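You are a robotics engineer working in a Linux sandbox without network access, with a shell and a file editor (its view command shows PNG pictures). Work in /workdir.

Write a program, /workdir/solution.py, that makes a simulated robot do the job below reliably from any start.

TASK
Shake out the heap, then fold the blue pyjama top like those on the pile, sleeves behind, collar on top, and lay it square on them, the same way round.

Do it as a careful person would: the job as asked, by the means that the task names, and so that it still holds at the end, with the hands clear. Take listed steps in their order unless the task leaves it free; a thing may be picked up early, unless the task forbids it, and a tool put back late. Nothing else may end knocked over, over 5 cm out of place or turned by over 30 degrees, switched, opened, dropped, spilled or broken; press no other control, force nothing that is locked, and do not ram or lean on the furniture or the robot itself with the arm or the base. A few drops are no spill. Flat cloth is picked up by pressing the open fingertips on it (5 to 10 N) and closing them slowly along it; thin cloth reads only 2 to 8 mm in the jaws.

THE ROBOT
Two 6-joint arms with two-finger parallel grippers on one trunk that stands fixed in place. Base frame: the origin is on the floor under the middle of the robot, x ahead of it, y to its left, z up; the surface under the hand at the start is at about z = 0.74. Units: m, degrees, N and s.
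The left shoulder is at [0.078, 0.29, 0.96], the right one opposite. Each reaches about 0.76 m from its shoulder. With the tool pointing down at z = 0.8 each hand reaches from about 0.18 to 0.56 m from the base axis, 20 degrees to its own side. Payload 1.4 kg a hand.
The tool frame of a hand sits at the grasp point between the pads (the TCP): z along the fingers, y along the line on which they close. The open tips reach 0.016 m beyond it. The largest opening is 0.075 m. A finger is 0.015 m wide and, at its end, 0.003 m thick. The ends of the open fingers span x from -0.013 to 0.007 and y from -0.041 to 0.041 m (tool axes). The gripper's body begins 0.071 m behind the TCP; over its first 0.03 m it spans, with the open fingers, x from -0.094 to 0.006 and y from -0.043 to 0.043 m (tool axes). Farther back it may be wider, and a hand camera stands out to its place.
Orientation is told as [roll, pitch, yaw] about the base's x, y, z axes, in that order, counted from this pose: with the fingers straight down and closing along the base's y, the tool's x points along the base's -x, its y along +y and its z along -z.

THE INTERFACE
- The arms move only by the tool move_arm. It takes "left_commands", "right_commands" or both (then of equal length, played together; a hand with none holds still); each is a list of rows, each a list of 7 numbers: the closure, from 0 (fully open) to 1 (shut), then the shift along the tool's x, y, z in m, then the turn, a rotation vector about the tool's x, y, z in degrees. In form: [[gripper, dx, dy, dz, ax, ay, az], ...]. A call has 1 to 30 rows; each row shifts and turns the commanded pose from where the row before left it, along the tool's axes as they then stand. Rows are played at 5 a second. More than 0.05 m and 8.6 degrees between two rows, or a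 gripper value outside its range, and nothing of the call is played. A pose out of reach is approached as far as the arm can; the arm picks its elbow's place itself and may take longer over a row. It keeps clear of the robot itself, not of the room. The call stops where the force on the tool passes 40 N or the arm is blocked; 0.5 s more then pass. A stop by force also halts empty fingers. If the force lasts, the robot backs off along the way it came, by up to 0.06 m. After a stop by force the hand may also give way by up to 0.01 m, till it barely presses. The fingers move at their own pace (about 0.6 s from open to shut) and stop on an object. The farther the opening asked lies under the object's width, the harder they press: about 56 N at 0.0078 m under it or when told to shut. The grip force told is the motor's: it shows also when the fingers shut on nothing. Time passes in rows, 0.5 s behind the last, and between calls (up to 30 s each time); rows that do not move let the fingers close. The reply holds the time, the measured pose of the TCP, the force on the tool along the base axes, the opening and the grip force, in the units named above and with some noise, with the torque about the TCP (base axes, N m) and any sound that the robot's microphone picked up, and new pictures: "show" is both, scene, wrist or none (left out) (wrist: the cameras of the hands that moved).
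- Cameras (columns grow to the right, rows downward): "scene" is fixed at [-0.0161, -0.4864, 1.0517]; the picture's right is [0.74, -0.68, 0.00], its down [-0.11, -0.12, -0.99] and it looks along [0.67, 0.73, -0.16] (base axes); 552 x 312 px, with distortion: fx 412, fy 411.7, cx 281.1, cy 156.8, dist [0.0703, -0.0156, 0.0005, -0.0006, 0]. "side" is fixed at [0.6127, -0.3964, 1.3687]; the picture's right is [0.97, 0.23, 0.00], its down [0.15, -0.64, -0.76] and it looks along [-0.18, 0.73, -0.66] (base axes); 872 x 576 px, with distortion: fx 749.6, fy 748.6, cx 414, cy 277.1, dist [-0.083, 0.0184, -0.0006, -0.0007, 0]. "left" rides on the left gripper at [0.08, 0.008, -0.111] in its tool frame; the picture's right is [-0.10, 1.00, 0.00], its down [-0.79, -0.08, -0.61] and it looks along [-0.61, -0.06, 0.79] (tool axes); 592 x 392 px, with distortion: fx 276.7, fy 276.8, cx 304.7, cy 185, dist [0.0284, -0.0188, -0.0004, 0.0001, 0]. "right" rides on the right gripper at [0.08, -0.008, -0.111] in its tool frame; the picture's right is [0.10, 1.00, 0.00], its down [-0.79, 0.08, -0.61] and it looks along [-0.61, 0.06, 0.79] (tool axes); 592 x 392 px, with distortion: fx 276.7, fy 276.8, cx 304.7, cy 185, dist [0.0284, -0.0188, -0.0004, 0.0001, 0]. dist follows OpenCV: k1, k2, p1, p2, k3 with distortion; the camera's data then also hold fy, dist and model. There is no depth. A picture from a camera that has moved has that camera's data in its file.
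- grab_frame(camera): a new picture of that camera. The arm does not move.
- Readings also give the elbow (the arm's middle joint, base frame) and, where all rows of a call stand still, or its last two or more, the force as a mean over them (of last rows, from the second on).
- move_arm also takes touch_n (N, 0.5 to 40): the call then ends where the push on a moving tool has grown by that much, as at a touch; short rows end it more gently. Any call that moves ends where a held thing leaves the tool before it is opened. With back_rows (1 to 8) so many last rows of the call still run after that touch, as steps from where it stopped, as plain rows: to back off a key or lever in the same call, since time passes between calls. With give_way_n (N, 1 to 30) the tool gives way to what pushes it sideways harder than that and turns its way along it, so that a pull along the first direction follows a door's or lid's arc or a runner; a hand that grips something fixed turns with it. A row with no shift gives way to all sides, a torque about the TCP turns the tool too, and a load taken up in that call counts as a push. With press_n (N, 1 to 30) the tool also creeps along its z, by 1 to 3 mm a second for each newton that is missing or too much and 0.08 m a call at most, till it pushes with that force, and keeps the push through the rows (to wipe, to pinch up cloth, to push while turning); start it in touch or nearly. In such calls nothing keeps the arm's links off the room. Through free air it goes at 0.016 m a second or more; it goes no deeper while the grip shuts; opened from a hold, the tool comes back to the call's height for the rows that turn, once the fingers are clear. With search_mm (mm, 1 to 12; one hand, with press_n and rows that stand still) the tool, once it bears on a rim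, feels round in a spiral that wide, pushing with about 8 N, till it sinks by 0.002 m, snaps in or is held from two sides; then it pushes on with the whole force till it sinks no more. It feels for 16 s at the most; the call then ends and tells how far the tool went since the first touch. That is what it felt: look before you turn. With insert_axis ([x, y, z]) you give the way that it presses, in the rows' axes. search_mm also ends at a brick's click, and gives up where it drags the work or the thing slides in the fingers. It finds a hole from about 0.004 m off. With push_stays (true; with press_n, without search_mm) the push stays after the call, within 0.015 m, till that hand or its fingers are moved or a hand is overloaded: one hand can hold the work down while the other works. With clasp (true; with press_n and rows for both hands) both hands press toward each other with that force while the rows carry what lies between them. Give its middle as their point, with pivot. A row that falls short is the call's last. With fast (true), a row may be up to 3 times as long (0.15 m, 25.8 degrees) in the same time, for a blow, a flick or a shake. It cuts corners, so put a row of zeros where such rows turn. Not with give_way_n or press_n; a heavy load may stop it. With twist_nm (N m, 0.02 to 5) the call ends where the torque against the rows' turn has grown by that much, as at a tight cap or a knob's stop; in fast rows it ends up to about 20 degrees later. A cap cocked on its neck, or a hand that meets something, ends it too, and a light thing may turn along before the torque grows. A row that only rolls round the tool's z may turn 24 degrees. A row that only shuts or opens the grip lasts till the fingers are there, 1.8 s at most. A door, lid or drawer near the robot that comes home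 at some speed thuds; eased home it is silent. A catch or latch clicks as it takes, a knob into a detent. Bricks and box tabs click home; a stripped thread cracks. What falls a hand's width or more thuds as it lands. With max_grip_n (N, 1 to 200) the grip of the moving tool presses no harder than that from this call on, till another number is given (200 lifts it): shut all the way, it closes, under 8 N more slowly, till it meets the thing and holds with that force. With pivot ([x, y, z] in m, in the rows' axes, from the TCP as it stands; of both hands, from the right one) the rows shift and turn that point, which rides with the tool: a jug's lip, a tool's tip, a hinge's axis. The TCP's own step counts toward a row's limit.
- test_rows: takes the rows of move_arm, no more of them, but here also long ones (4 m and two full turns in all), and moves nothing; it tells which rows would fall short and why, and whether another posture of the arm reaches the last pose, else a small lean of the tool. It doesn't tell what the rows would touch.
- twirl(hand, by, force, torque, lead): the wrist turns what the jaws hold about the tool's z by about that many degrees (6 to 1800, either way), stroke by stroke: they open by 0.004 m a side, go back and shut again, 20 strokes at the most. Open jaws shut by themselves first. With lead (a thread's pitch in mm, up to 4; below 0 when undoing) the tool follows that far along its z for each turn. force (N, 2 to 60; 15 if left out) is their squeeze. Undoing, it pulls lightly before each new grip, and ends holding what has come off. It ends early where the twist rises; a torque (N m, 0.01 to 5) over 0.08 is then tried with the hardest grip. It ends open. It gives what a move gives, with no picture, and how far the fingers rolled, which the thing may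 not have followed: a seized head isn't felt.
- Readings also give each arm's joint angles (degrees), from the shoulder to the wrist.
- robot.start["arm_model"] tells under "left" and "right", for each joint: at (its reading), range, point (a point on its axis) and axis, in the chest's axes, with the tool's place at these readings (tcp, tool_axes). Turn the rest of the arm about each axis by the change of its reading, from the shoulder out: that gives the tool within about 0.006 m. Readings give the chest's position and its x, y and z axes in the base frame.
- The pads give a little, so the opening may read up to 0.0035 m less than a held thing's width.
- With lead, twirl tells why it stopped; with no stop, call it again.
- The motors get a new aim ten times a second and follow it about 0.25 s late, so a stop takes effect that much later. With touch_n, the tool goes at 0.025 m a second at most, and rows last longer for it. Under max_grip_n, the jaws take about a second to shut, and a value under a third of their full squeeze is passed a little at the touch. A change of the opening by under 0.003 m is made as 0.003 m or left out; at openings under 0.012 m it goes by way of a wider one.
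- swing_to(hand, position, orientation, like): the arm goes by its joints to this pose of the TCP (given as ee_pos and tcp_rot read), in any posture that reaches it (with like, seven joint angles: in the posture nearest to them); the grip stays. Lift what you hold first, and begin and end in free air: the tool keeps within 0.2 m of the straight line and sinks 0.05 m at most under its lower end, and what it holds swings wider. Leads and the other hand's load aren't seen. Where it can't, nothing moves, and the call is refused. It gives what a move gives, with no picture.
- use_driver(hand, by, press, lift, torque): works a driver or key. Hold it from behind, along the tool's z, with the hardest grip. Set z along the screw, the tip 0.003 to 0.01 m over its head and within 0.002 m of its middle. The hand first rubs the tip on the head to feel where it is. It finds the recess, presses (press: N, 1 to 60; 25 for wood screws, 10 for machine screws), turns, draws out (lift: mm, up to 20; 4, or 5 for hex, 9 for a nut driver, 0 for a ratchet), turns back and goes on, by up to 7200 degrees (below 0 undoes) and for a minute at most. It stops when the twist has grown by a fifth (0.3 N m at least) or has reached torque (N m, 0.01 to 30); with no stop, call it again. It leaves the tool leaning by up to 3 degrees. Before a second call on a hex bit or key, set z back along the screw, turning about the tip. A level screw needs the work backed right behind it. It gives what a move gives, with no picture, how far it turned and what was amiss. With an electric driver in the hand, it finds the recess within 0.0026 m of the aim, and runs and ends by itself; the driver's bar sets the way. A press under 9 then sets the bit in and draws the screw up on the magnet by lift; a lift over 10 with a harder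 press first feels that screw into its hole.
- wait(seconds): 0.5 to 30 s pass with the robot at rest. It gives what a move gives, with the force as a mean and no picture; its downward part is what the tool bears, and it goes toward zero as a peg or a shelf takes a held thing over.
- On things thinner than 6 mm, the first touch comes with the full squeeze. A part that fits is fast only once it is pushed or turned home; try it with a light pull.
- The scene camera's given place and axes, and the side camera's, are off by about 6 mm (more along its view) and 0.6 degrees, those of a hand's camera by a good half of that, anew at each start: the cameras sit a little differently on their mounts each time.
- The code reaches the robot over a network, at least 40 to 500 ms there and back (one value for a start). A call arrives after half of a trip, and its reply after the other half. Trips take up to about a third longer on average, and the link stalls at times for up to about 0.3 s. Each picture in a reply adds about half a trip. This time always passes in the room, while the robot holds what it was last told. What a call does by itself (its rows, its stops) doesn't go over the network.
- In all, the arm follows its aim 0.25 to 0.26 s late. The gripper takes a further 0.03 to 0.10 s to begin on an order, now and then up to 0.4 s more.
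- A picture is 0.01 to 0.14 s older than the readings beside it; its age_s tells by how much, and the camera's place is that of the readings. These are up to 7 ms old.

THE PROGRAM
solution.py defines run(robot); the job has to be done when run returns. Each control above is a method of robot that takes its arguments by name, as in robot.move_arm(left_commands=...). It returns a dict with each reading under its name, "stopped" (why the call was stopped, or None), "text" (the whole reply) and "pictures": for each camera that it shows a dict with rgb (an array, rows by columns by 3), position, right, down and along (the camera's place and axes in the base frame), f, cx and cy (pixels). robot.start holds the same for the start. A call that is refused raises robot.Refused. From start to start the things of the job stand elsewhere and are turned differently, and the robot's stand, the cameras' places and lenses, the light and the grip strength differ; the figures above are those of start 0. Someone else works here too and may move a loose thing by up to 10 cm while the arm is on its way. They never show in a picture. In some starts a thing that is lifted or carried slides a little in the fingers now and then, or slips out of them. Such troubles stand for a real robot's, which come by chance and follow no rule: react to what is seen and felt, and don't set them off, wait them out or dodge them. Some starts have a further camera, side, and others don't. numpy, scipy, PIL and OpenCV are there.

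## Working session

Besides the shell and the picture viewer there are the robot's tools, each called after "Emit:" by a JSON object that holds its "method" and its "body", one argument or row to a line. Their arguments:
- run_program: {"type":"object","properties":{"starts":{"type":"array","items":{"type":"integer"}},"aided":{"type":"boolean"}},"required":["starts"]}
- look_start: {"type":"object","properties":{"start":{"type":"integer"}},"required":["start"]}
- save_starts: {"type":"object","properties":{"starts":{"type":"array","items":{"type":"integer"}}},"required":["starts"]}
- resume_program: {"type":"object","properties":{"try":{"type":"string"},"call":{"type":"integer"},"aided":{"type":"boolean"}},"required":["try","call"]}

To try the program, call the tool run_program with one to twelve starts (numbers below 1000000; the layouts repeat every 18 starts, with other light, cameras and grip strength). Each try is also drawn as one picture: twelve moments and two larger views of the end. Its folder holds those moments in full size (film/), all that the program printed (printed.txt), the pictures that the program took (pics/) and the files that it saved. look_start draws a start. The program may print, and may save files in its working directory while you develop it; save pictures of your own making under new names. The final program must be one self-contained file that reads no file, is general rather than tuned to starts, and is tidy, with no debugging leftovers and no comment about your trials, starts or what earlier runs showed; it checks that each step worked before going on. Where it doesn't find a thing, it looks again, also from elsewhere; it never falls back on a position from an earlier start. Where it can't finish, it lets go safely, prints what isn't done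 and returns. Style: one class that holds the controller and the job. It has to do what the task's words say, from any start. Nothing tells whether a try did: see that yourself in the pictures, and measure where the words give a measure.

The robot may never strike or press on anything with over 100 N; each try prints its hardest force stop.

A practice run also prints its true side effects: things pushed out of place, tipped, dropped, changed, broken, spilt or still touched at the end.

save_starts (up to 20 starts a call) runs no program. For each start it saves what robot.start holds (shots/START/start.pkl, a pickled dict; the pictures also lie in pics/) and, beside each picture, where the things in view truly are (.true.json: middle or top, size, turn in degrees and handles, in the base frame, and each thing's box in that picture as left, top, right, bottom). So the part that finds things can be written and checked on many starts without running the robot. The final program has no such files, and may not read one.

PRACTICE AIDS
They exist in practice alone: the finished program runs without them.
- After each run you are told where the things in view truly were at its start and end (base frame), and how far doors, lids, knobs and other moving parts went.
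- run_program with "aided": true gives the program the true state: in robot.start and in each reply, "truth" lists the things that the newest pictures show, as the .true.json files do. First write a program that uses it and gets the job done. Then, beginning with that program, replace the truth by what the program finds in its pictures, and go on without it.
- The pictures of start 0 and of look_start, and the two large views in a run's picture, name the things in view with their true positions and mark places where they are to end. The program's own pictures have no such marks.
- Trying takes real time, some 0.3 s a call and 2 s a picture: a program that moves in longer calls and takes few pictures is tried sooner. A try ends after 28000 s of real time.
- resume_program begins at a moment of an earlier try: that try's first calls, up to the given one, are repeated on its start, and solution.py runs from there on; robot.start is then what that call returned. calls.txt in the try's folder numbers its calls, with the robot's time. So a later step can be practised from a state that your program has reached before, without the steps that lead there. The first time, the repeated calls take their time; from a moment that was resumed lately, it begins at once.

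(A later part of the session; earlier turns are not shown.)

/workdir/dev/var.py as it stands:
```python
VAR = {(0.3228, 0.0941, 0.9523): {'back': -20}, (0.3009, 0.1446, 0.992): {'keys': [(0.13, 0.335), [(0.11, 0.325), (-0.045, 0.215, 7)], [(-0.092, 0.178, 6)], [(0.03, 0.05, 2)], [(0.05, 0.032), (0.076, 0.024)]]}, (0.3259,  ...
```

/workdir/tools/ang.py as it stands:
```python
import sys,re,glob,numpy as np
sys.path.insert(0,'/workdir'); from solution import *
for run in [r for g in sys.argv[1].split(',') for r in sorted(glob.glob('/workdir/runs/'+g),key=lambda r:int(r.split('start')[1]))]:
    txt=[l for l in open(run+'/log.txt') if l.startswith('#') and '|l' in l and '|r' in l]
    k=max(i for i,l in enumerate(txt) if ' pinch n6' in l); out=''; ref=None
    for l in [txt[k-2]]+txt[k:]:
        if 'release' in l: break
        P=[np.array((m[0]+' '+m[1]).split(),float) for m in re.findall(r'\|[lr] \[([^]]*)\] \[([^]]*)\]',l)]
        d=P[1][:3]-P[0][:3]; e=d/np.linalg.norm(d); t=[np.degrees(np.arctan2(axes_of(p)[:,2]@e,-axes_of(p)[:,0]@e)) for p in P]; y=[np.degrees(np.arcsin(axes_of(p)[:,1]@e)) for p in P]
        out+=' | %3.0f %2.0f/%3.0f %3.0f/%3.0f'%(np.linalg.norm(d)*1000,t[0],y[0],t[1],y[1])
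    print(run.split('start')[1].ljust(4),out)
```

View /workdir/tmp/a.png

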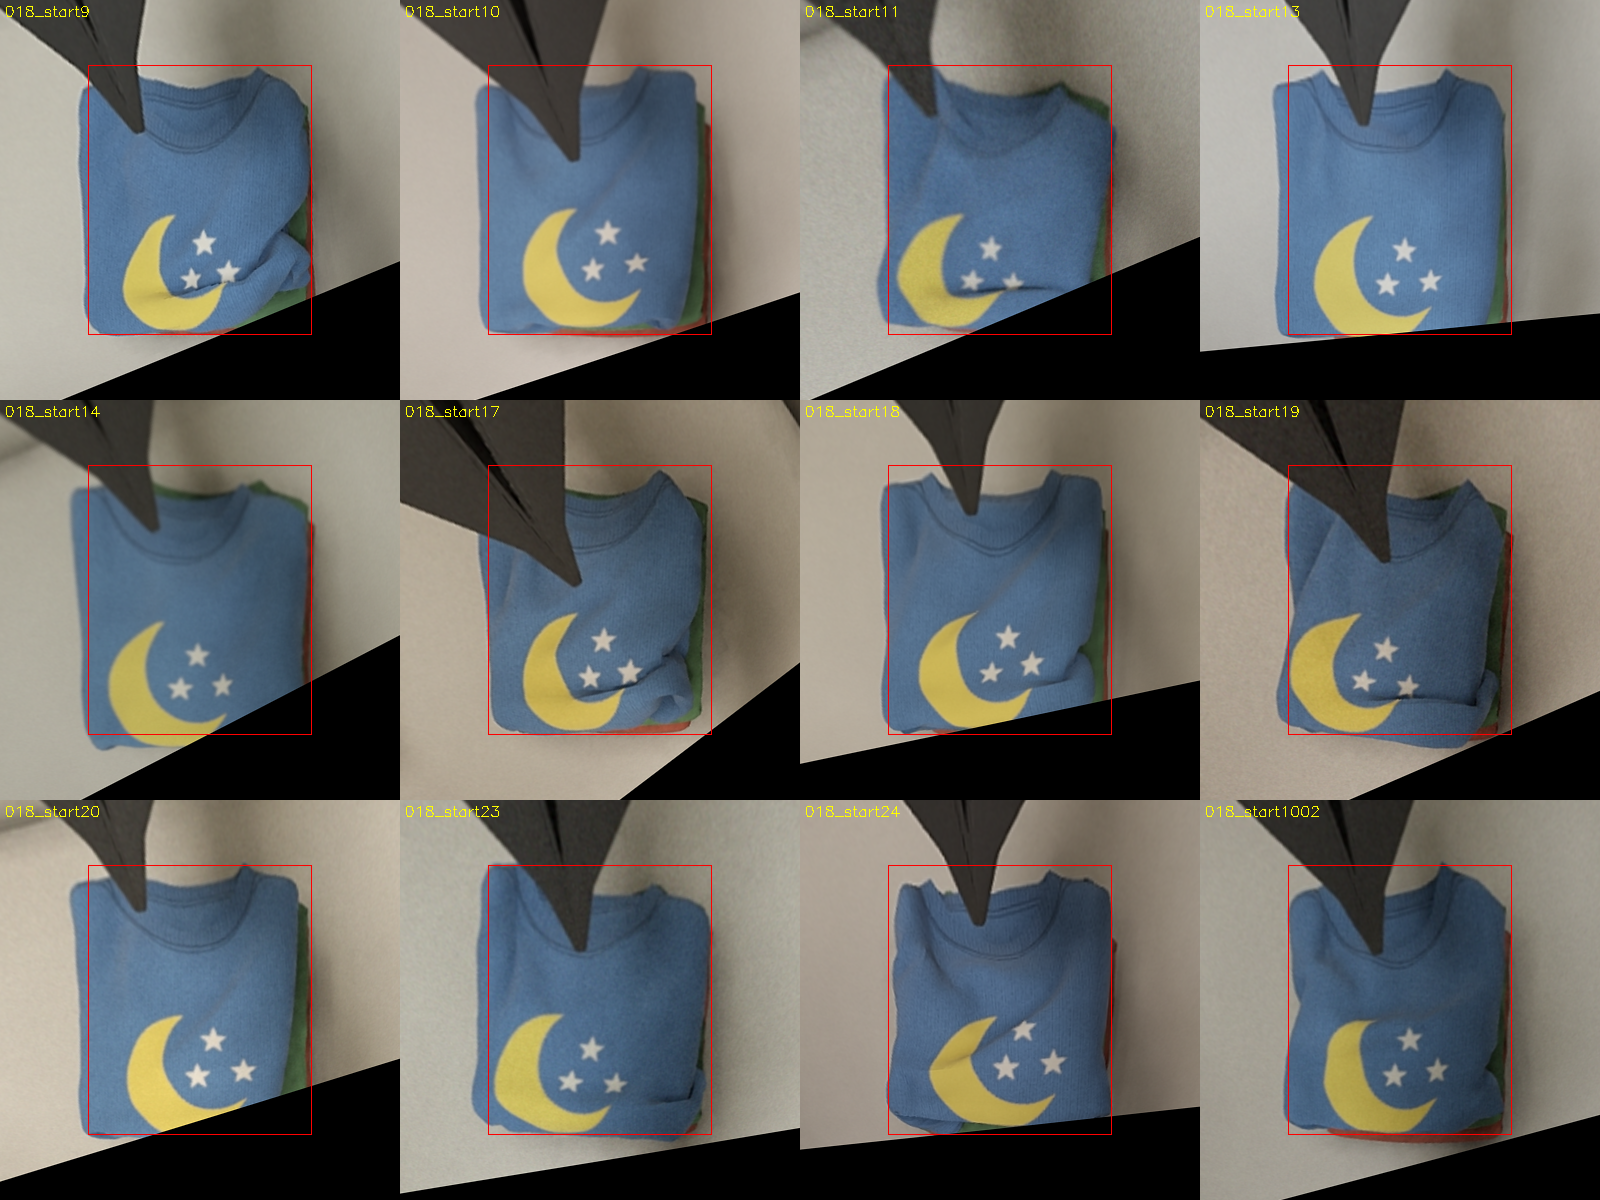

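View /workdir/tmp/b.png

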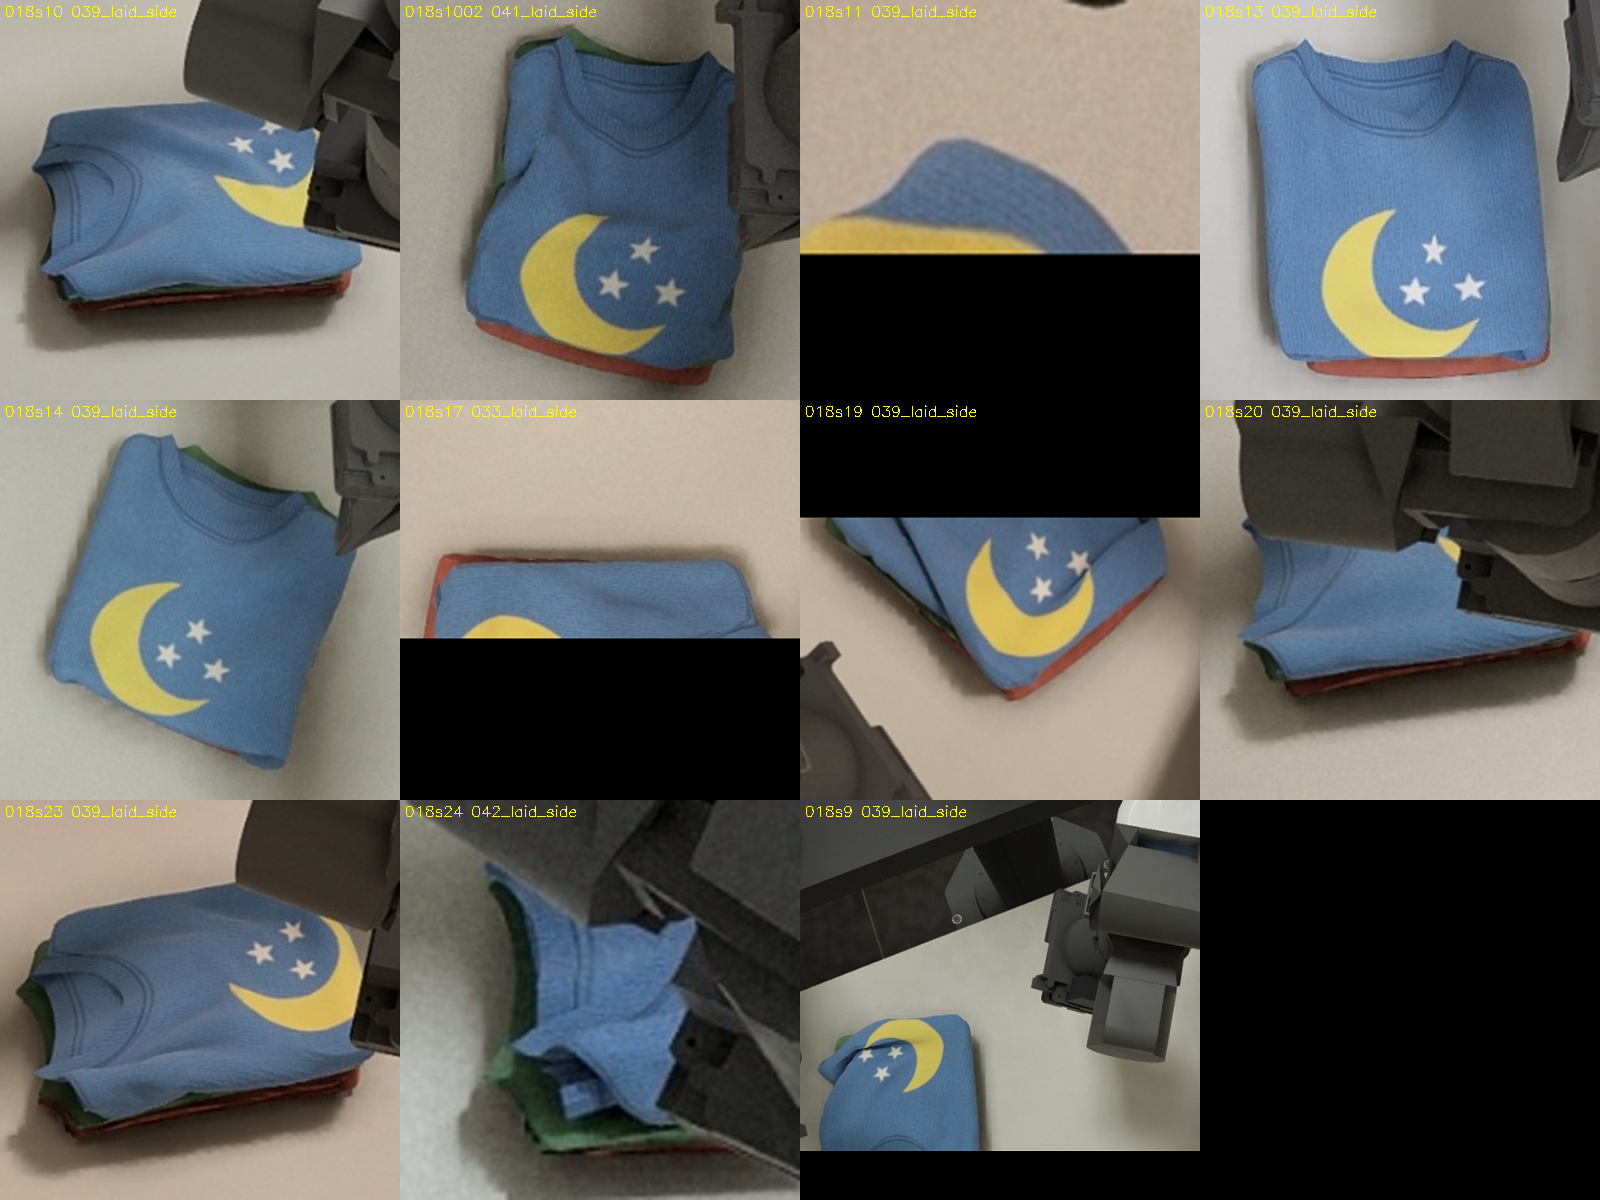

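```bash
cd /workdir && for s in 24 1002; do echo == $s; grep -n "pinch\|STOP" runs/018_start$s/log.txt | cut -c1-330 | tail -12; done; grep -h STOP runs/01[3-8]*/log.txt | sed 's/.*STOP//' | sort | uniq -c; python3 tools/ang.py '018_*'
```

```text
== 24
14:#5 37s pinch n3 |l [0.409 0.224 0.759] [93. 14. -0.] e[3. 1. 1.] F2 w59.4 |r [ 0.424 -0.054  0.759] [94. -1. -1.] e[ 4. -4.  1.] F2 w59.7
15:#6 39s pinch n1 |l [0.407 0.22  0.748] [93. 14.  0.] e[ 0.  0. -0.] F1 w59.4 |r [ 0.421 -0.05   0.748] [93. -0.  0.] e[ 1. -1.  0.] F0 w59.7
16:#7 41s pinch n6 |l [0.407 0.221 0.743] [93. 14.  0.] e[0. 0. 3.] F13 w59.4 T0.35 lean0.1 |r [ 0.422 -0.05   0.742] [93. -1. -0.] e[0. 0. 3.] F13 w59.7 T-0.03 lean-0.3
17:#8 58s pinch n5 |l [0.41  0.222 0.743] [93. 14. -0.] e[0. 0. 3.] F9 w4.1 T0.01 lean-0.4 |r [ 0.423 -0.051  0.742] [93. -1. -0.] e[0. 0. 3.] F9 w4.3 T0.06 lean-0.3
50:#25 122s pinch n16 |l [0.492 0.134 0.809] [-78.  27.   0.] e[5. 2. 7.] F1 w60.0 |r [ 0.523 -0.018  0.806] [-82.  -6.   1.] e[ 5. -2.  4.] F1 w60.0
53:#26 125s pinch n3 |l [0.491 0.133 0.767] [-78.  27.   0.] e[4. 1. 7.] F3 w60.0 |r [ 0.51  -0.011  0.763] [-82.  -6.   0.] e[ 2. -4.  3.] F1 w60.0
54:#27 126s pinch n1 |l [0.485 0.138 0.749] [-78.  28.  -1.] e[-2. -0. -1.] F2 w60.0 |r [ 0.508 -0.009  0.75 ] [-82.  -6.  -0.] e[-0.  0.  0.] F1 w60.0
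55:#28 128s pinch n6 |l [0.485 0.134 0.747] [-79.  28.  -0.] e[0. 0. 3.] F9 w60.0 T-0.19 lean-0.5 |r [ 0.507 -0.007  0.743] [-83.  -6.  -0.] e[0. 0. 3.] F11 w60.0 T-0.10 lean-0.1
56:#29 136s pinch n5 |l [0.492 0.13  0.748] [-79.  30.   1.] e[0. 0. 0.] F4 w11.0 T0.02 lean0.5 |r [ 0.51  -0.001  0.745] [-82.  -8.   0.] e[0. 0. 0.] F5 w10.4 T-0.05 lean0.5 STOP stopped in row 4 (left hand): the held thing left the tool; the commanded pose is now the measured one []
57:#30 138s pinch n3 |l [0.493 0.129 0.749] [-79.  30.   1.] e[0. 0. 0.] F2 w6.4 T0.00 lean0.7 |r [ 0.511 -0.001  0.746] [-83.  -8.   0.] e[0. 0. 0.] F1 w6.7 T-0.06 lean0.5 STOP stopped in row 1 (left hand): the held thing left the tool; the commanded pose is now the measured one []
58:#31 141s pinch n3 |l [0.495 0.125 0.747] [-79.  30.   1.] e[0. 0. 3.] F9 w4.9 T-0.03 lean0.8 |r [0.511 0.001 0.744] [-83.  -9.   0.] e[0. 0. 3.] F12 w6.7 T-0.07 lean0.4
67:#36 163s carry n12 |l [ 0.272 -0.259  0.83 ] [ -2.  24. -49.] e[0. 0. 0.] F-2 w4.6 |r [ 0.409 -0.262  0.831] [-1.  1.  2.] e[0. 0. 0.] F0 w6.1 STOP None [('left hand out of reach, approached as far as the arm can', "row 12 (row 12: the arm would meet the robot's body; short by 0.009 m and 1.0 degrees)")]
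== 1002
11:#4 32s pinch n4 |l [0.426 0.137 0.802] [85. 14. -0.] e[3. 3. 2.] F2 w59.8 |r [ 0.4   -0.148  0.797] [86. -1. -0.] e[ 2. -3. -3.] F1 w60.5
14:#5 35s pinch n3 |l [0.425 0.13  0.759] [85. 14. -0.] e[4. 2. 1.] F1 w59.8 |r [ 0.399 -0.144  0.756] [86. -1. -0.] e[ 4. -4. -2.] F2 w60.5
15:#6 36s pinch n1 |l [0.423 0.125 0.748] [85. 14. -0.] e[ 2.  0. -0.] F2 w59.8 |r [ 0.396 -0.141  0.749] [85. -0. -0.] e[ 1. -2.  1.] F6 w60.5
16:#7 38s pinch n6 |l [0.424 0.127 0.743] [86. 14. -0.] e[0. 0. 3.] F11 w59.8 T-0.05 lean-0.3 |r [ 0.396 -0.142  0.749] [85. -0. -0.] e[0. 0. 3.] F8 w60.5 T0.05 lean-0.4
17:#8 46s pinch n5 |l [0.424 0.125 0.744] [85. 14. -1.] e[0. 0. 3.] F9 w4.2 T0.06 lean-0.5 |r [ 0.397 -0.142  0.749] [85. -0. -1.] e[0. 0. 3.] F9 w4.4 T-0.02 lean-0.6
50:#25 104s pinch n17 |l [0.483 0.13  0.805] [-77.  25.   0.] e[-1.  1.  3.] F1 w60.1 |r [ 0.529 -0.03   0.815] [-82.  -8.   1.] e[ 14. -11.  13.] F0 w60.1
53:#26 106s pinch n3 |l [0.484 0.13  0.764] [-77.  25.   0.] e[1. 1. 4.] F2 w60.1 |r [ 0.522 -0.023  0.773] [-82.  -8.   0.] e[ 12. -12.  13.] F2 w60.1
54:#27 107s pinch n1 |l [0.481 0.135 0.749] [-78.  26.  -0.] e[-0. -1. -1.] F2 w60.1 |r [ 0.51  -0.012  0.753] [-82.  -8.  -0.] e[-1.  1.  3.] F6 w59.8
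55:#28 109s pinch n6 |l [0.482 0.132 0.747] [-78.  26.  -0.] e[0. 0. 3.] F11 w59.8 T-0.27 lean-0.0 |r [ 0.51  -0.012  0.752] [-82.  -8.  -0.] e[0. 0. 3.] F8 w59.8 T-0.08 lean-0.4
56:#29 117s pinch n5 |l [0.49  0.129 0.748] [-78.  28.   1.] e[0. 0. 0.] F5 w10.3 T-0.03 lean1.4 |r [ 0.512 -0.006  0.754] [-82. -10.   0.] e[0. 0. 0.] F4 w9.9 T-0.06 lean0.4 STOP stopped in row 4 (right hand): the held thing left the tool; the commanded pose is now the measured one []
57:#30 118s pinch n3 |l [0.492 0.128 0.749] [-78.  28.   2.] e[0. 0. 0.] F3 w11.1 T-0.08 lean1.6 |r [ 0.513 -0.005  0.755] [-82. -10.   1.] e[0. 0. 0.] F3 w7.1 T0.00 lean0.6 STOP stopped in row 1 (left hand): the held thing left the tool; the commanded pose is now the measured one []
58:#31 130s pinch n3 |l [0.493 0.125 0.748] [-78.  28.   2.] e[0. 0. 3.] F10 w5.5 T-0.02 lean1.6 |r [ 0.513 -0.002  0.753] [-82. -11.   0.] e[0. 0. 3.] F10 w7.1 T0.03 lean0.4
      2  None [('left hand out of reach, approached as far as the arm can', "row 1 (row 1: the arm can't take that pose from this posture; short by 0.007 m and 2.0 degrees)")]
      1  None [('left hand out of reach, approached as far as the arm can', "row 1 (row 1: the arm can't take that pose from this posture; short by 0.008 m and 2.0 degrees)")]
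      1  None [('left hand out of reach, approached as far as the arm can', "row 1 (row 1: the arm can't take that pose from this posture; short by 0.009 m and 0.0 degrees)")]
      1  None [('left hand out of reach, approached as far as the arm can', "row 1 (row 1: the arm can't take that pose from this posture; short by 0.01 m and 1.0 degrees)")]
      1  None [('left hand out of reach, approached as far as the arm can', "row 12 (row 12: the arm would meet the robot's body; short by 0.009 m and 1.0 degrees)")]
      1  None [('left hand out of reach, approached as far as the arm can', "row 19 (row 19: the arm can't take that pose from this posture; short by 0.013 m and 3.0 degrees)")]
      1  None [('left hand out of reach, approached as far as the arm can', "row 2 (row 2: the arm can't take that pose from this posture; short by 0.005 m and 2.0 degrees)")]
      1  None [('left hand out of reach, approached as far as the arm can', "row 2 (row 2: the arm can't take that pose from this posture; short by 0.006 m and 1.0 degrees)")]
      1  None [('left hand out of reach, approached as far as the arm can', "row 2 (row 2: the arm can't take that pose from this posture; short by 0.011 m and 1.0 degrees)")]
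      1  None [('left hand out of reach, approached as far as the arm can', "row 22 (row 22: the arm can't take that pose from this posture; short by 0.013 m and 3.0 degrees)")]
      1  None [('left hand out of reach, approached as far as the arm can', "row 3 (row 3: the arm can't take that pose from this posture; short by 0.004 m and 2.0 degrees)")]
      1  None [('left hand out of reach, approached as far as the arm can', "row 3 (row 3: the arm can't take that pose from this posture; short by 0.007 m and 2.0 degrees)")]
      1  None [('left hand out of reach, approached as far as the arm can', "row 6 (row 6: the arm can't take that pose from this posture; short by 0.0 m and 0.0 degrees)")]
      1  None [('left hand out of reach, approached as far as the arm can', 'row 1 (row 1: joint 4 at its end (1 is at the shoulder); short by 0.004 m and 1.0 degrees)')]
      1  None [('left hand out of reach, approached as far as the arm can', 'row 1 (row 1: joint 4 at its end (1 is at the shoulder); short by 0.005 m and 1.0 degrees)')]
      1  None [('left hand out of reach, approached as far as the arm can', 'row 1 (row 1: joint 4 at its end (1 is at the shoulder); short by 0.005 m and 2.0 degrees)')]
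      1  None [('left hand out of reach, approached as far as the arm can', 'row 1 (row 1: joint 4 at its end (1 is at the shoulder); short by 0.006 m and 3.0 degrees)')]
      1  None [('left hand out of reach, approached as far as the arm can', 'row 1 (row 1: the arm is stretched; short by 0.004 m and 0.0 degrees)')]
      1  None [('left hand out of reach, approached as far as the arm can', 'row 1 (row 1: the arm is stretched; short by 0.007 m and 2.0 degrees)'), ('right hand out of reach, approached as far as the arm can', 'row 1 (row 1: the arm would meet the other arm; short by 0.008 m and 0.0 degrees)')]
      1  None [('left hand out of reach, approached as far as the arm can', 'row 1 (row 1: the arm is stretched; short by 0.011 m and 2.0 degrees)')]
      1  None [('left hand out of reach, approached as far as the arm can', 'row 1 (row 1: the arm is stretched; short by 0.014 m and 1.0 degrees)'), ('right hand out of reach, approached as far as the arm can', 'row 1 (row 1: the arm would meet the other arm; short by 0.005 m and 1.0 degrees)')]
      1  None [('left hand out of reach, approached as far as the arm can', 'row 1 (row 1: the arm would meet the other arm; short by 0.006 m and 1.0 degrees)')]
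      2  None [('left hand out of reach, approached as far as the arm can', 'row 1 (row 1: the arm would meet the other arm; short by 0.007 m and 0.0 degrees)'), ('right hand out of reach, approached as far as the arm can', 'row 1 (row 1: the arm would meet the other arm; short by 0.01 m and 1.0 degrees)')]
      1  None [('left hand out of reach, approached as far as the arm can', 'row 1 (row 1: the arm would meet the other arm; short by 0.024 m and 2.0 degrees)')]
      1  None [('left hand out of reach, approached as far as the arm can', 'row 10 (row 10: the arm would meet the other arm; short by 0.004 m and 0.0 degrees)')]
      1  None [('left hand out of reach, approached as far as the arm can', 'row 10 (row 10: the arm would meet the other arm; short by 0.025 m and 4.0 degrees)'), ('right hand out of reach, approached as far as the arm can', 'row 10 (row 10: the arm would meet the other arm; short by 0.012 m and 1.0 degrees)')]
      1  None [('left hand out of reach, approached as far as the arm can', 'row 11 (row 11: the arm is stretched; short by 0.011 m and 1.0 degrees)')]
      1  None [('left hand out of reach, approached as far as the arm can', 'row 11 (row 11: the arm would meet the other arm; short by 0.005 m and 2.0 degrees)')]
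      1  None [('left hand out of reach, approached as far as the arm can', 'row 12 (row 12: the arm is stretched; short by 0.01 m and 0.0 degrees)')]
      1  None [('left hand out of reach, approached as far as the arm can', 'row 15 (row 15: joint 4 at its end (1 is at the shoulder); short by 0.011 m and 4.0 degrees)')]
      1  None [('left hand out of reach, approached as far as the arm can', 'row 16 (row 16: the arm is stretched; short by 0.019 m and 3.0 degrees)')]
      1  None [('left hand out of reach, approached as far as the arm can', 'row 18 (row 18: joint 4 at its end (1 is at the shoulder); short by 0.014 m and 2.0 degrees)')]
      1  None [('left hand out of reach, approached as far as the arm can', 'row 19 (row 19: the arm is stretched; short by 0.018 m and 3.0 degrees)')]
      1  None [('left hand out of reach, approached as far as the arm can', 'row 2 (row 2: joint 4 at its end (1 is at the shoulder); short by 0.004 m and 2.0 degrees)')]
      1  None [('left hand out of reach, approached as far as the arm can', 'row 2 (row 2: joint 4 at its end (1 is at the shoulder); short by 0.005 m and 1.0 degrees)')]
      1  None [('left hand out of reach, approached as far as the arm can', 'row 2 (row 2: joint 4 at its end (1 is at the shoulder); short by 0.006 m and 2.0 degrees)')]
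      1  None [('left hand out of reach, approached as far as the arm can', 'row 2 (row 2: joint 4 at its end (1 is at the shoulder); short by 0.006 m and 3.0 degrees)')]
      1  None [('left hand out of reach, approached as far as the arm can', 'row 2 (row 2: joint 4 at its end (1 is at the shoulder); short by 0.007 m and 1.0 degrees)')]
      1  None [('left hand out of reach, approached as far as the arm can', 'row 2 (row 2: joint 4 at its end (1 is at the shoulder); short by 0.007 m and 3.0 degrees)')]
      1  None [('left hand out of reach, approached as far as the arm can', 'row 2 (row 2: joint 4 at its end (1 is at the shoulder); short by 0.008 m and 3.0 degrees)')]
      1  None [('left hand out of reach, approached as far as the arm can', 'row 2 (row 2: joint 4 at its end (1 is at the shoulder); short by 0.009 m and 2.0 degrees)')]
      1  None [('left hand out of reach, approached as far as the arm can', 'row 2 (row 2: joint 4 at its end (1 is at the shoulder); short by 0.014 m and 3.0 degrees)')]
      1  None [('left hand out of reach, approached as far as the arm can', 'row 2 (row 2: joint 4 at its end (1 is at the shoulder); short by 0.015 m and 3.0 degrees)')]
      1  None [('left hand out of reach, approached as far as the arm can', 'row 2 (row 2: the arm is stretched; short by 0.005 m and 1.0 degrees)')]
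      1  None [('left hand out of reach, approached as far as the arm can', 'row 2 (row 2: the arm is stretched; short by 0.007 m and 1.0 degrees)')]
      1  None [('left hand out of reach, approached as far as the arm can', 'row 2 (row 2: the arm is stretched; short by 0.008 m and 1.0 degrees)')]
      1  None [('left hand out of reach, approached as far as the arm can', 'row 28 (row 28: the arm is stretched; short by 0.01 m and 1.0 degrees)')]
      1  None [('left hand out of reach, approached as far as the arm can', 'row 3 (row 3: joint 4 at its end (1 is at the shoulder); short by 0.007 m and 1.0 degrees)')]
      1  None [('left hand out of reach, approached as far as the arm can', 'row 3 (row 3: joint 4 at its end (1 is at the shoulder); short by 0.014 m and 3.0 degrees)')]
      1  None [('left hand out of reach, approached as far as the arm can', 'row 3 (row 3: the arm is stretched; short by 0.004 m and 1.0 degrees)')]
      1  None [('left hand out of reach, approached as far as the arm can', 'row 3 (row 3: the arm is stretched; short by 0.005 m and 1.0 degrees)')]
      1  None [('left hand out of reach, approached as far as the arm can', 'row 3 (row 3: the arm is stretched; short by 0.005 m and 4.0 degrees)')]
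      1  None [('left hand out of reach, approached as far as the arm can', 'row 4 (row 4: the arm is stretched; short by 0.004 m and 3.0 degrees)')]
      1  None [('left hand out of reach, approached as far as the arm can', 'row 4 (row 4: the arm is stretched; short by 0.007 m and 1.0 degrees)')]
      1  None [('left hand out of reach, approached as far as the arm can', 'row 4 (row 4: the arm is stretched; short by 0.01 m and 2.0 degrees)')]
      1  None [('left hand out of reach, approached as far as the arm can', 'row 4 (row 4: the arm is stretched; short by 0.015 m and 2.0 degrees)')]
      1  None [('left hand out of reach, approached as far as the arm can', 'row 5 (row 5: the arm is stretched; short by 0.011 m and 1.0 degrees)')]
      1  None [('left hand out of reach, approached as far as the arm can', 'row 6 (row 6: joint 4 at its end (1 is at the shoulder); short by 0.021 m and 4.0 degrees)')]
      1  None [('left hand out of reach, approached as far as the arm can', 'row 6 (row 6: the arm would meet the other arm; short by 0.012 m and 0.0 degrees)'), ('right hand out of reach, approached as far as the arm can', 'row 6 (row 6: the arm would meet the other arm; short by 0.017 m and 2.0 degrees)')]
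      1  None [('left hand out of reach, approached as far as the arm can', 'row 7 (row 7: the arm would meet the other arm; short by 0.01 m and 0.0 degrees)'), ('right hand out of reach, approached as far as the arm can', 'row 7 (row 7: the arm would meet the other arm; short by 0.019 m and 2.0 degrees)')]
      1  None [('left hand out of reach, approached as far as the arm can', 'row 9 (row 9: joint 4 at its end (1 is at the shoulder); short by 0.008 m and 2.0 degrees)')]
      1  None [('right hand out of reach, approached as far as the arm can', "row 11 (row 11: the arm can't take that pose from this posture; short by 0.007 m and 3.0 degrees)")]
      1  None [('right hand out of reach, approached as far as the arm can', "row 4 (row 4: the arm can't take that pose from this posture; short by 0.004 m and 2.0 degrees)")]
      1  None [('right hand out of reach, approached as far as the arm can', "row 6 (row 6: the arm can't take that pose from this posture; short by 0.003 m and 2.0 degrees)")]
      1  None [('right hand out of reach, approached as far as the arm can', 'row 1 (row 1: the arm would meet the other arm; short by 0.004 m and 0.0 degrees)')]
      1  None [('right hand out of reach, approached as far as the arm can', 'row 1 (row 1: the arm would meet the other arm; short by 0.004 m and 1.0 degrees)')]
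      1  None [('right hand out of reach, approached as far as the arm can', 'row 1 (row 1: the arm would meet the other arm; short by 0.005 m and 4.0 degrees)')]
      1  None [('right hand out of reach, approached as far as the arm can', 'row 1 (row 1: the arm would meet the other arm; short by 0.008 m and 1.0 degrees)')]
      2  None [('right hand out of reach, approached as far as the arm can', 'row 1 (row 1: the arm would meet the other arm; short by 0.012 m and 1.0 degrees)')]
      1  None [('right hand out of reach, approached as far as the arm can', 'row 1 (row 1: the arm would meet the other arm; short by 0.013 m and 1.0 degrees)')]
      1  None [('right hand out of reach, approached as far as the arm can', 'row 1 (row 1: the arm would meet the other arm; short by 0.014 m and 2.0 degrees)')]
      1  None [('right hand out of reach, approached as far as the arm can', 'row 1 (row 1: the arm would meet the other arm; short by 0.015 m and 1.0 degrees)')]
      1  None [('right hand out of reach, approached as far as the arm can', 'row 10 (row 10: joint 4 at its end (1 is at the shoulder); short by 0.02 m and 0.0 degrees)')]
      1  None [('right hand out of reach, approached as far as the arm can', 'row 11 (row 11: the arm would meet the other arm; short by 0.011 m and 1.0 degrees)')]
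      1  None [('right hand out of reach, approached as far as the arm can', 'row 12 (row 12: joint 4 at its end (1 is at the shoulder); short by 0.012 m and 1.0 degrees)')]
      1  None [('right hand out of reach, approached as far as the arm can', 'row 18 (row 18: the arm would meet the other arm; short by 0.015 m and 0.0 degrees)')]
      1  None [('right hand out of reach, approached as far as the arm can', 'row 19 (row 19: the arm would meet the other arm; short by 0.007 m and 0.0 degrees)')]
      1  None [('right hand out of reach, approached as far as the arm can', 'row 19 (row 19: the arm would meet the other arm; short by 0.013 m and 0.0 degrees)')]
      1  None [('right hand out of reach, approached as far as the arm can', 'row 2 (row 2: the arm would meet the other arm; short by 0.004 m and 1.0 degrees)')]
      1  None [('right hand out of reach, approached as far as the arm can', 'row 2 (row 2: the arm would meet the other arm; short by 0.006 m and 0.0 degrees)')]
      1  None [('right hand out of reach, approached as far as the arm can', 'row 2 (row 2: the arm would meet the other arm; short by 0.009 m and 1.0 degrees)')]
      1  None [('right hand out of reach, approached as far as the arm can', 'row 2 (row 2: the arm would meet the other arm; short by 0.01 m and 1.0 degrees)')]
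      1  None [('right hand out of reach, approached as far as the arm can', 'row 2 (row 2: the arm would meet the other arm; short by 0.012 m and 2.0 degrees)')]
      2  None [('right hand out of reach, approached as far as the arm can', 'row 2 (row 2: the arm would meet the other arm; short by 0.013 m and 2.0 degrees)')]
      1  None [('right hand out of reach, approached as far as the arm can', 'row 3 (row 3: the arm would meet the other arm; short by 0.009 m and 1.0 degrees)')]
      1  None [('right hand out of reach, approached as far as the arm can', 'row 4 (row 4: the arm would meet the other arm; short by 0.013 m and 2.0 degrees)')]
      1  None [('right hand out of reach, approached as far as the arm can', 'row 5 (row 5: the arm would meet the other arm; short by 0.005 m and 0.0 degrees)')]
      1  None [('right hand out of reach, approached as far as the arm can', 'row 5 (row 5: the arm would meet the other arm; short by 0.006 m and 1.0 degrees)')]
      1  None [('right hand out of reach, approached as far as the arm can', 'row 5 (row 5: the arm would meet the other arm; short by 0.008 m and 1.0 degrees)')]
      1  None [('right hand out of reach, approached as far as the arm can', 'row 6 (row 6: joint 4 at its end (1 is at the shoulder); short by 0.041 m and 1.0 degrees)')]
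      1  None [('right hand out of reach, approached as far as the arm can', 'row 8 (row 8: joint 4 at its end (1 is at the shoulder); short by 0.03 m and 1.0 degrees)')]
      2  stopped in row 1 (left hand): the held thing left the tool; the commanded pose is now the measured one []
      1  stopped in row 11 (left hand): the arm was blocked (arm near the other arm); the commanded pose is now the measured one []
      2  stopped in row 11 (right hand): the force on the tool passed its limit at 40 N (the readings are from after the stop); the commanded pose is now the measured one []
      1  stopped in row 12 (left hand): the arm was blocked; the commanded pose is now the measured one []
      1  stopped in row 12 (right hand): the force on the tool passed its limit at 40 N (the readings are from after the stop); the commanded pose is now the measured one []
      1  stopped in row 13 (right hand): the force on the tool passed its limit at 40 N (the readings are from after the stop); the commanded pose is now the measured one []
      1  stopped in row 13 (right hand): the force on the tool passed its limit at 45 N (the readings are from after the stop); the commanded pose is now the measured one []
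      1  stopped in row 14 (right hand): the force on the tool passed its limit at 42 N (the readings are from after the stop); the commanded pose is now the measured one []
      1  stopped in row 14 (right hand): the force on the tool passed its limit at 43 N (the readings are from after the stop); the commanded pose is now the measured one []
      1  stopped in row 16 (left hand): the arm was blocked; the commanded pose is now the measured one []
      1  stopped in row 18 (left hand): the arm was blocked (forearm on something outside); the commanded pose is now the measured one []
      1  stopped in row 18 (left hand): the arm was blocked; the commanded pose is now the measured one []
      1  stopped in row 20 (right hand): the force on the tool passed its limit at 45 N (the readings are from after the stop); the commanded pose is now the measured one []
      1  stopped in row 22 (right hand): the force on the tool passed its limit at 45 N (the readings are from after the stop); the commanded pose is now the measured one []
      1  stopped in row 3 (left hand): the arm was blocked (arm near the other arm); the commanded pose is now the measured one []
      1  stopped in row 3 (left hand): the arm was blocked (forearm on something outside); the commanded pose is now the measured one []
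      2  stopped in row 3 (left hand): the arm was blocked; the commanded pose is now the measured one []
      1  stopped in row 30 (left hand): the arm was blocked (forearm on something outside); the commanded pose is now the measured one []
      2  stopped in row 4 (left hand): the arm was blocked (forearm on something outside); the commanded pose is now the measured one []
      1  stopped in row 4 (left hand): the arm was blocked; the commanded pose is now the measured one [('right hand out of reach, approached as far as the arm can', 'row 4 (row 4: the arm would meet the other arm; short by 0.01 m and 1.0 degrees)')]
      1  stopped in row 4 (left hand): the arm was blocked; the commanded pose is now the measured one []
      1  stopped in row 4 (left hand): the held thing left the tool; the commanded pose is now the measured one []
      1  stopped in row 4 (right hand): the force on the tool passed its limit at 40 N (the readings are from after the stop); the commanded pose is now the measured one []
      1  stopped in row 4 (right hand): the held thing left the tool; the commanded pose is now the measured one []
      1  stopped in row 5 (left hand): the arm was blocked (forearm on something outside); the commanded pose is now the measured one []
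      1  stopped in row 5 (left hand): the arm was blocked (forearm on the other arm); the commanded pose is now the measured one [('left hand out of reach, approached as far as the arm can', 'row 5 (row 5: the arm would meet the other arm; short by 0.013 m and 1.0 degrees)'), ('right hand out of reach, approached as far as the arm can', 'row 5 (row 5: the arm would meet the other arm; short by 0.011 m and 1.0 degrees)')]
      1  stopped in row 5 (left hand): the arm was blocked; the commanded pose is now the measured one []
      2  stopped in row 5 (right hand): the force on the tool passed its limit at 40 N (the readings are from after the stop); the commanded pose is now the measured one []
      1  stopped in row 6 (left hand): the arm was blocked (arm near the other arm); the commanded pose is now the measured one []
      3  stopped in row 6 (left hand): the arm was blocked (forearm on something outside); the commanded pose is now the measured one []
      3  stopped in row 6 (right hand): the force on the tool passed its limit at 40 N (the readings are from after the stop); the commanded pose is now the measured one []
      1  stopped in row 7 (left hand): the arm was blocked; the commanded pose is now the measured one []
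      1  stopped in row 7 (right hand): the force on the tool passed its limit at 40 N (the readings are from after the stop); the commanded pose is now the measured one []
      1  stopped in row 8 (left hand): the arm was blocked (forearm on something outside); the commanded pose is now the measured one []
      2  stopped in row 8 (left hand): the arm was blocked; the commanded pose is now the measured one []
      1  stopped in row 9 (right hand): the force on the tool passed its limit at 40 N (the readings are from after the stop); the commanded pose is now the measured one []
      1  stopped in row 9 (right hand): the force on the tool passed its limit at 41 N (the readings are from after the stop); the commanded pose is now the measured one []
      1  stopped in row 9 (right hand): the force on the tool passed its limit at 43 N (the readings are from after the stop); the commanded pose is now the measured one []
9     | 151 23/ -2  -8/ -2 | 153 22/  0 -11/ -1 | 143 23/ -0 -13/ -1 | 154 40/  0  -7/  2 | 152 39/  0  21/ -3 | 153 25/  1   8/  4 | 150 26/  1   2/  1 | 148 23/ -3  -6/  1 | 145 24/  1   0/  0
10    | 154 22/ -2  -9/ -2 | 154 26/ -1  -7/ -1 | 143 27/ -2  -8/ -2 | 162 38/  3  -5/  3 | 160 39/  0  19/ -3 | 147 22/  5  10/  5 | 143 21/  1  14/ -0 | 147 24/ -3  -3/ -0 | 149 26/  1  -1/  0
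11    | 156 21/  7 -10/  6 | 151 19/  7 -14/  8 | 142 20/  7 -16/  8 | 152 39/ -0  -6/ -0 | 149 42/  2  24/ -2 | 153 28/  1  16/  4 | 146 30/  3  12/  2 | 138 25/  1   6/  0 | 149 24/ -3   4/  0
13    | 152 23/ -3  -8/ -3 | 154 21/  0 -12/ -1 | 144 22/ -1 -14/ -1 | 158 41/  0 -11/  0 | 149 37/ -2  30/ -3 | 151 26/ -0  12/  1 | 154 22/  2  10/  2 | 151 20/  0  -4/  3 | 150 22/ -1  -4/  0
14    | 153 24/  5  -7/  5 | 153 26/  2  -7/  3 | 144 26/  1  -9/  2 | 150 38/  1  -3/  3 | 147 46/ -1  29/ -1 | 148 29/  2  10/  3 | 146 31/  1   5/  2 | 145 26/  1   1/  2 | 146 25/ -1   4/ -0
17    | 154 30/  6  -4/  6 | 155 31/ 10  -4/ 10 | 146 34/  8  -4/  8 | 160 38/  1  -1/ -0 | 162 41/  1  18/ -2 | 149 33/  2  11/  2 | 146 32/  4  17/  1 | 148 30/ -2   2/ -1 | 150 29/  2   2/  1
18    | 151 21/ -3 -12/ -0 | 153 22/  1 -13/  4 | 144 23/ -0 -15/  3 | 155 38/  2 -12/  1 | 153 35/ -1  28/ -2 | 153 25/  3  14/  3 | 146 26/  1   8/  2 | 143 20/ -2  -7/  2 | 147 21/ -0  -4/  1
19    | 158 19/ 10 -14/ 22 | 154 21/ 11 -14/ 23 | 144 22/ 11 -17/ 23 | 156 36/  1  -8/  0 | 152 36/  1  20/ -2 | 138 22/  3   5/  3 | 148 18/  1   6/  0 | 150 19/ -2  -9/  2 | 145 25/  0  -5/ -0
20    | 150 20/ -2 -11/ -2 | 152 20/ -1 -13/ -1 | 144 21/ -1 -15/ -1 | 155 36/  2 -11/  3 | 150 35/  0  23/ -2 | 153 24/  1  11/  3 | 147 22/ -0   7/  1 | 148 18/ -1  -1/  1 | 147 20/ -1   3/ -0
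23    | 162 27/  4  -6/  5 | 159 26/  6  -9/  5 | 150 28/  7 -10/  6 | 163 42/ -2  -2/ -3 | 158 41/ -0  21/ -2 | 149 24/  4  15/  4 | 158 22/  1  12/  2 | 158 25/ -1  -0/  2 | 154 29/ -2  -1/ -1
24    | 145 29/ -4  -4/ -0 | 143 30/ -2  -4/  2 | 132 31/ -3  -7/ -0 | 131 31/ -3  -7/  1 | 125 31/ -4  -8/  0 | 126 45/  1  -6/ -0 | 134 37/  0  20/  3 | 119 20/  6  14/  3 | 132 14/ -1  13/ -1 | 137 23/  0   1/ -0 | 132 25/ -0   1/ -0 | 120 18/  3   3/ -1
1002  | 158 22/  1 -11/  6 | 147 24/ -1 -10/  3 | 137 25/ -3 -13/  1 | 135 25/ -3 -13/  1 | 129 26/ -3 -13/  1 | 129 40/  1  -5/  2 | 138 37/  2  23/  1 | 125 20/  3   9/  2 | 134 13/ -0  10/  1 | 137 22/ -2  -4/  1 | 130 17/  2  -1/  0
```

```bash
cd /workdir && cat runs/018_start24/calls.txt | cut -c1-200 | sed -n 1,400p | grep -v grab_frame | sed -n 25,45p; cat tmp/cal2.py | head -40; cat tools/var.py
```

```text
67 125.2 s move_arm
68 126.5 s move_arm
69 128.5 s move_arm
70 135.9 s move_arm
72 137.6 s move_arm
74 140.8 s move_arm
76 145.6 s move_arm
79 151.2 s move_arm
82 155.7 s move_arm
85 159.0 s move_arm
88 163.4 s move_arm
91 165.3 s move_arm
94 168.1 s move_arm
97 170.7 s move_arm
99 173.4 s move_arm
101 176.8 s move_arm
107 182.8 s move_arm
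109 185.5 s move_arm
111 190.4 s move_arm
113 193.1 s move_arm
115 198.1 s move_arm
import sys,re,glob,pickle,time,numpy as np
src=open('/workdir/src/a_head.py').read()+open('/workdir/src/b_ctrl.py').read()+open('/workdir/src/c_job.py').read()
np.set_printoptions(precision=1,suppress=True,linewidth=220)
def test(name,subs):
    s=src
    for a,b in subs: assert a in s,a; s=s.replace(a,b)
    G={}; exec(s,G); globals().update({k:v for k,v in G.items() if not k.startswith('__')}); E=[]
    for run in sorted(glob.glob('/workdir/runs/018_*')):
        n=int(run.split('start')[1]); L=pickle.load(open(run+'/log.pkl','rb')); txt=open(run+'/log.txt').read().split('\n')
        class R: start=pickle.load(open(f'/workdir/shots/{n}/start.pkl','rb'))
        b=Folder(R); V=[b.view(h,R.start['pictures'][h]) for h in HANDS]; VV=[e for e in L if e[0]=='views']; V+=VV[0][2]+VV[1][2]+VV[2][2]
        m=[l for l in txt if l.startswith('  TRUE') and 'neck=' in l][0]; neck=np.array(eval(re.search(r'neck=(\[[^]]*\])',m).group(1))); oc=np.array(eval(re.search(r'(\[\[.*\]\])',m).group(1)))
        o=oc[:,:2].mean(0); T=outline(x=o[0],y=o[1],heading=heading_of(neck[:2]-o))
        top=b.fit(V,'blue',T,{'scale':0.003},True); b.errors=top['errors']; e=list((middle_of(top)-middle_of(T))*1000)+[top['heading']-T['heading']]
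        Gs=[txt[i+1] for i,l in enumerate(txt) if 'SEE green' in l]; i=[i for i,x in enumerate(L) if x[0]=='locate' and x[2]=='green'][-1]; c=np.array(eval(re.search(r'centre=(\[[^]]*\])',Gs[-1]).group(1)))
        P=[b.fit([v],'green',L[i][3],{'scale':0.015}) for v in L[i-1][2]]; pm=[(middle_of(p)-c[:2])*1000 for p in P]
        zs=[]
        E.append(e+list(pm[1])+list(pm[0]-pm[1])+[top['agrees']*100])
    E=np.array(E); print(name.ljust(22),'mean',E.mean(0),'sd',E.std(0))
test('base',[])
test('wob.6',[('np.radians(0.3)] * 3','np.radians(0.6)] * 3')])
test('w100',[('np.r_[300 * distance','np.r_[100 * distance')])
test('w50',[('np.r_[300 * distance','np.r_[50 * distance')])
test('w100 wob.5',[('np.r_[300 * distance','np.r_[100 * distance'),('np.radians(0.3)] * 3','np.radians(0.5)] * 3')])
test('w100 tight',[('np.r_[300 * distance','np.r_[100 * distance'),('[1.0, 1.2, 1.5, 2.5','[0.6, 0.8, 1.0, 2.5')])
test('w300 tight',[('[1.0, 1.2, 1.5, 2.5','[0.5, 0.7, 1.0, 2.5'),('np.radians(0.3)] * 3','np.radians(0.5)] * 3')])
import sys,pickle
V=eval(sys.argv[1]); print('VAR =',{tuple(pickle.load(open(f'/workdir/shots/{n}/start.pkl','rb'))['left_ee_pos']):v for n,v in V.items()})
```

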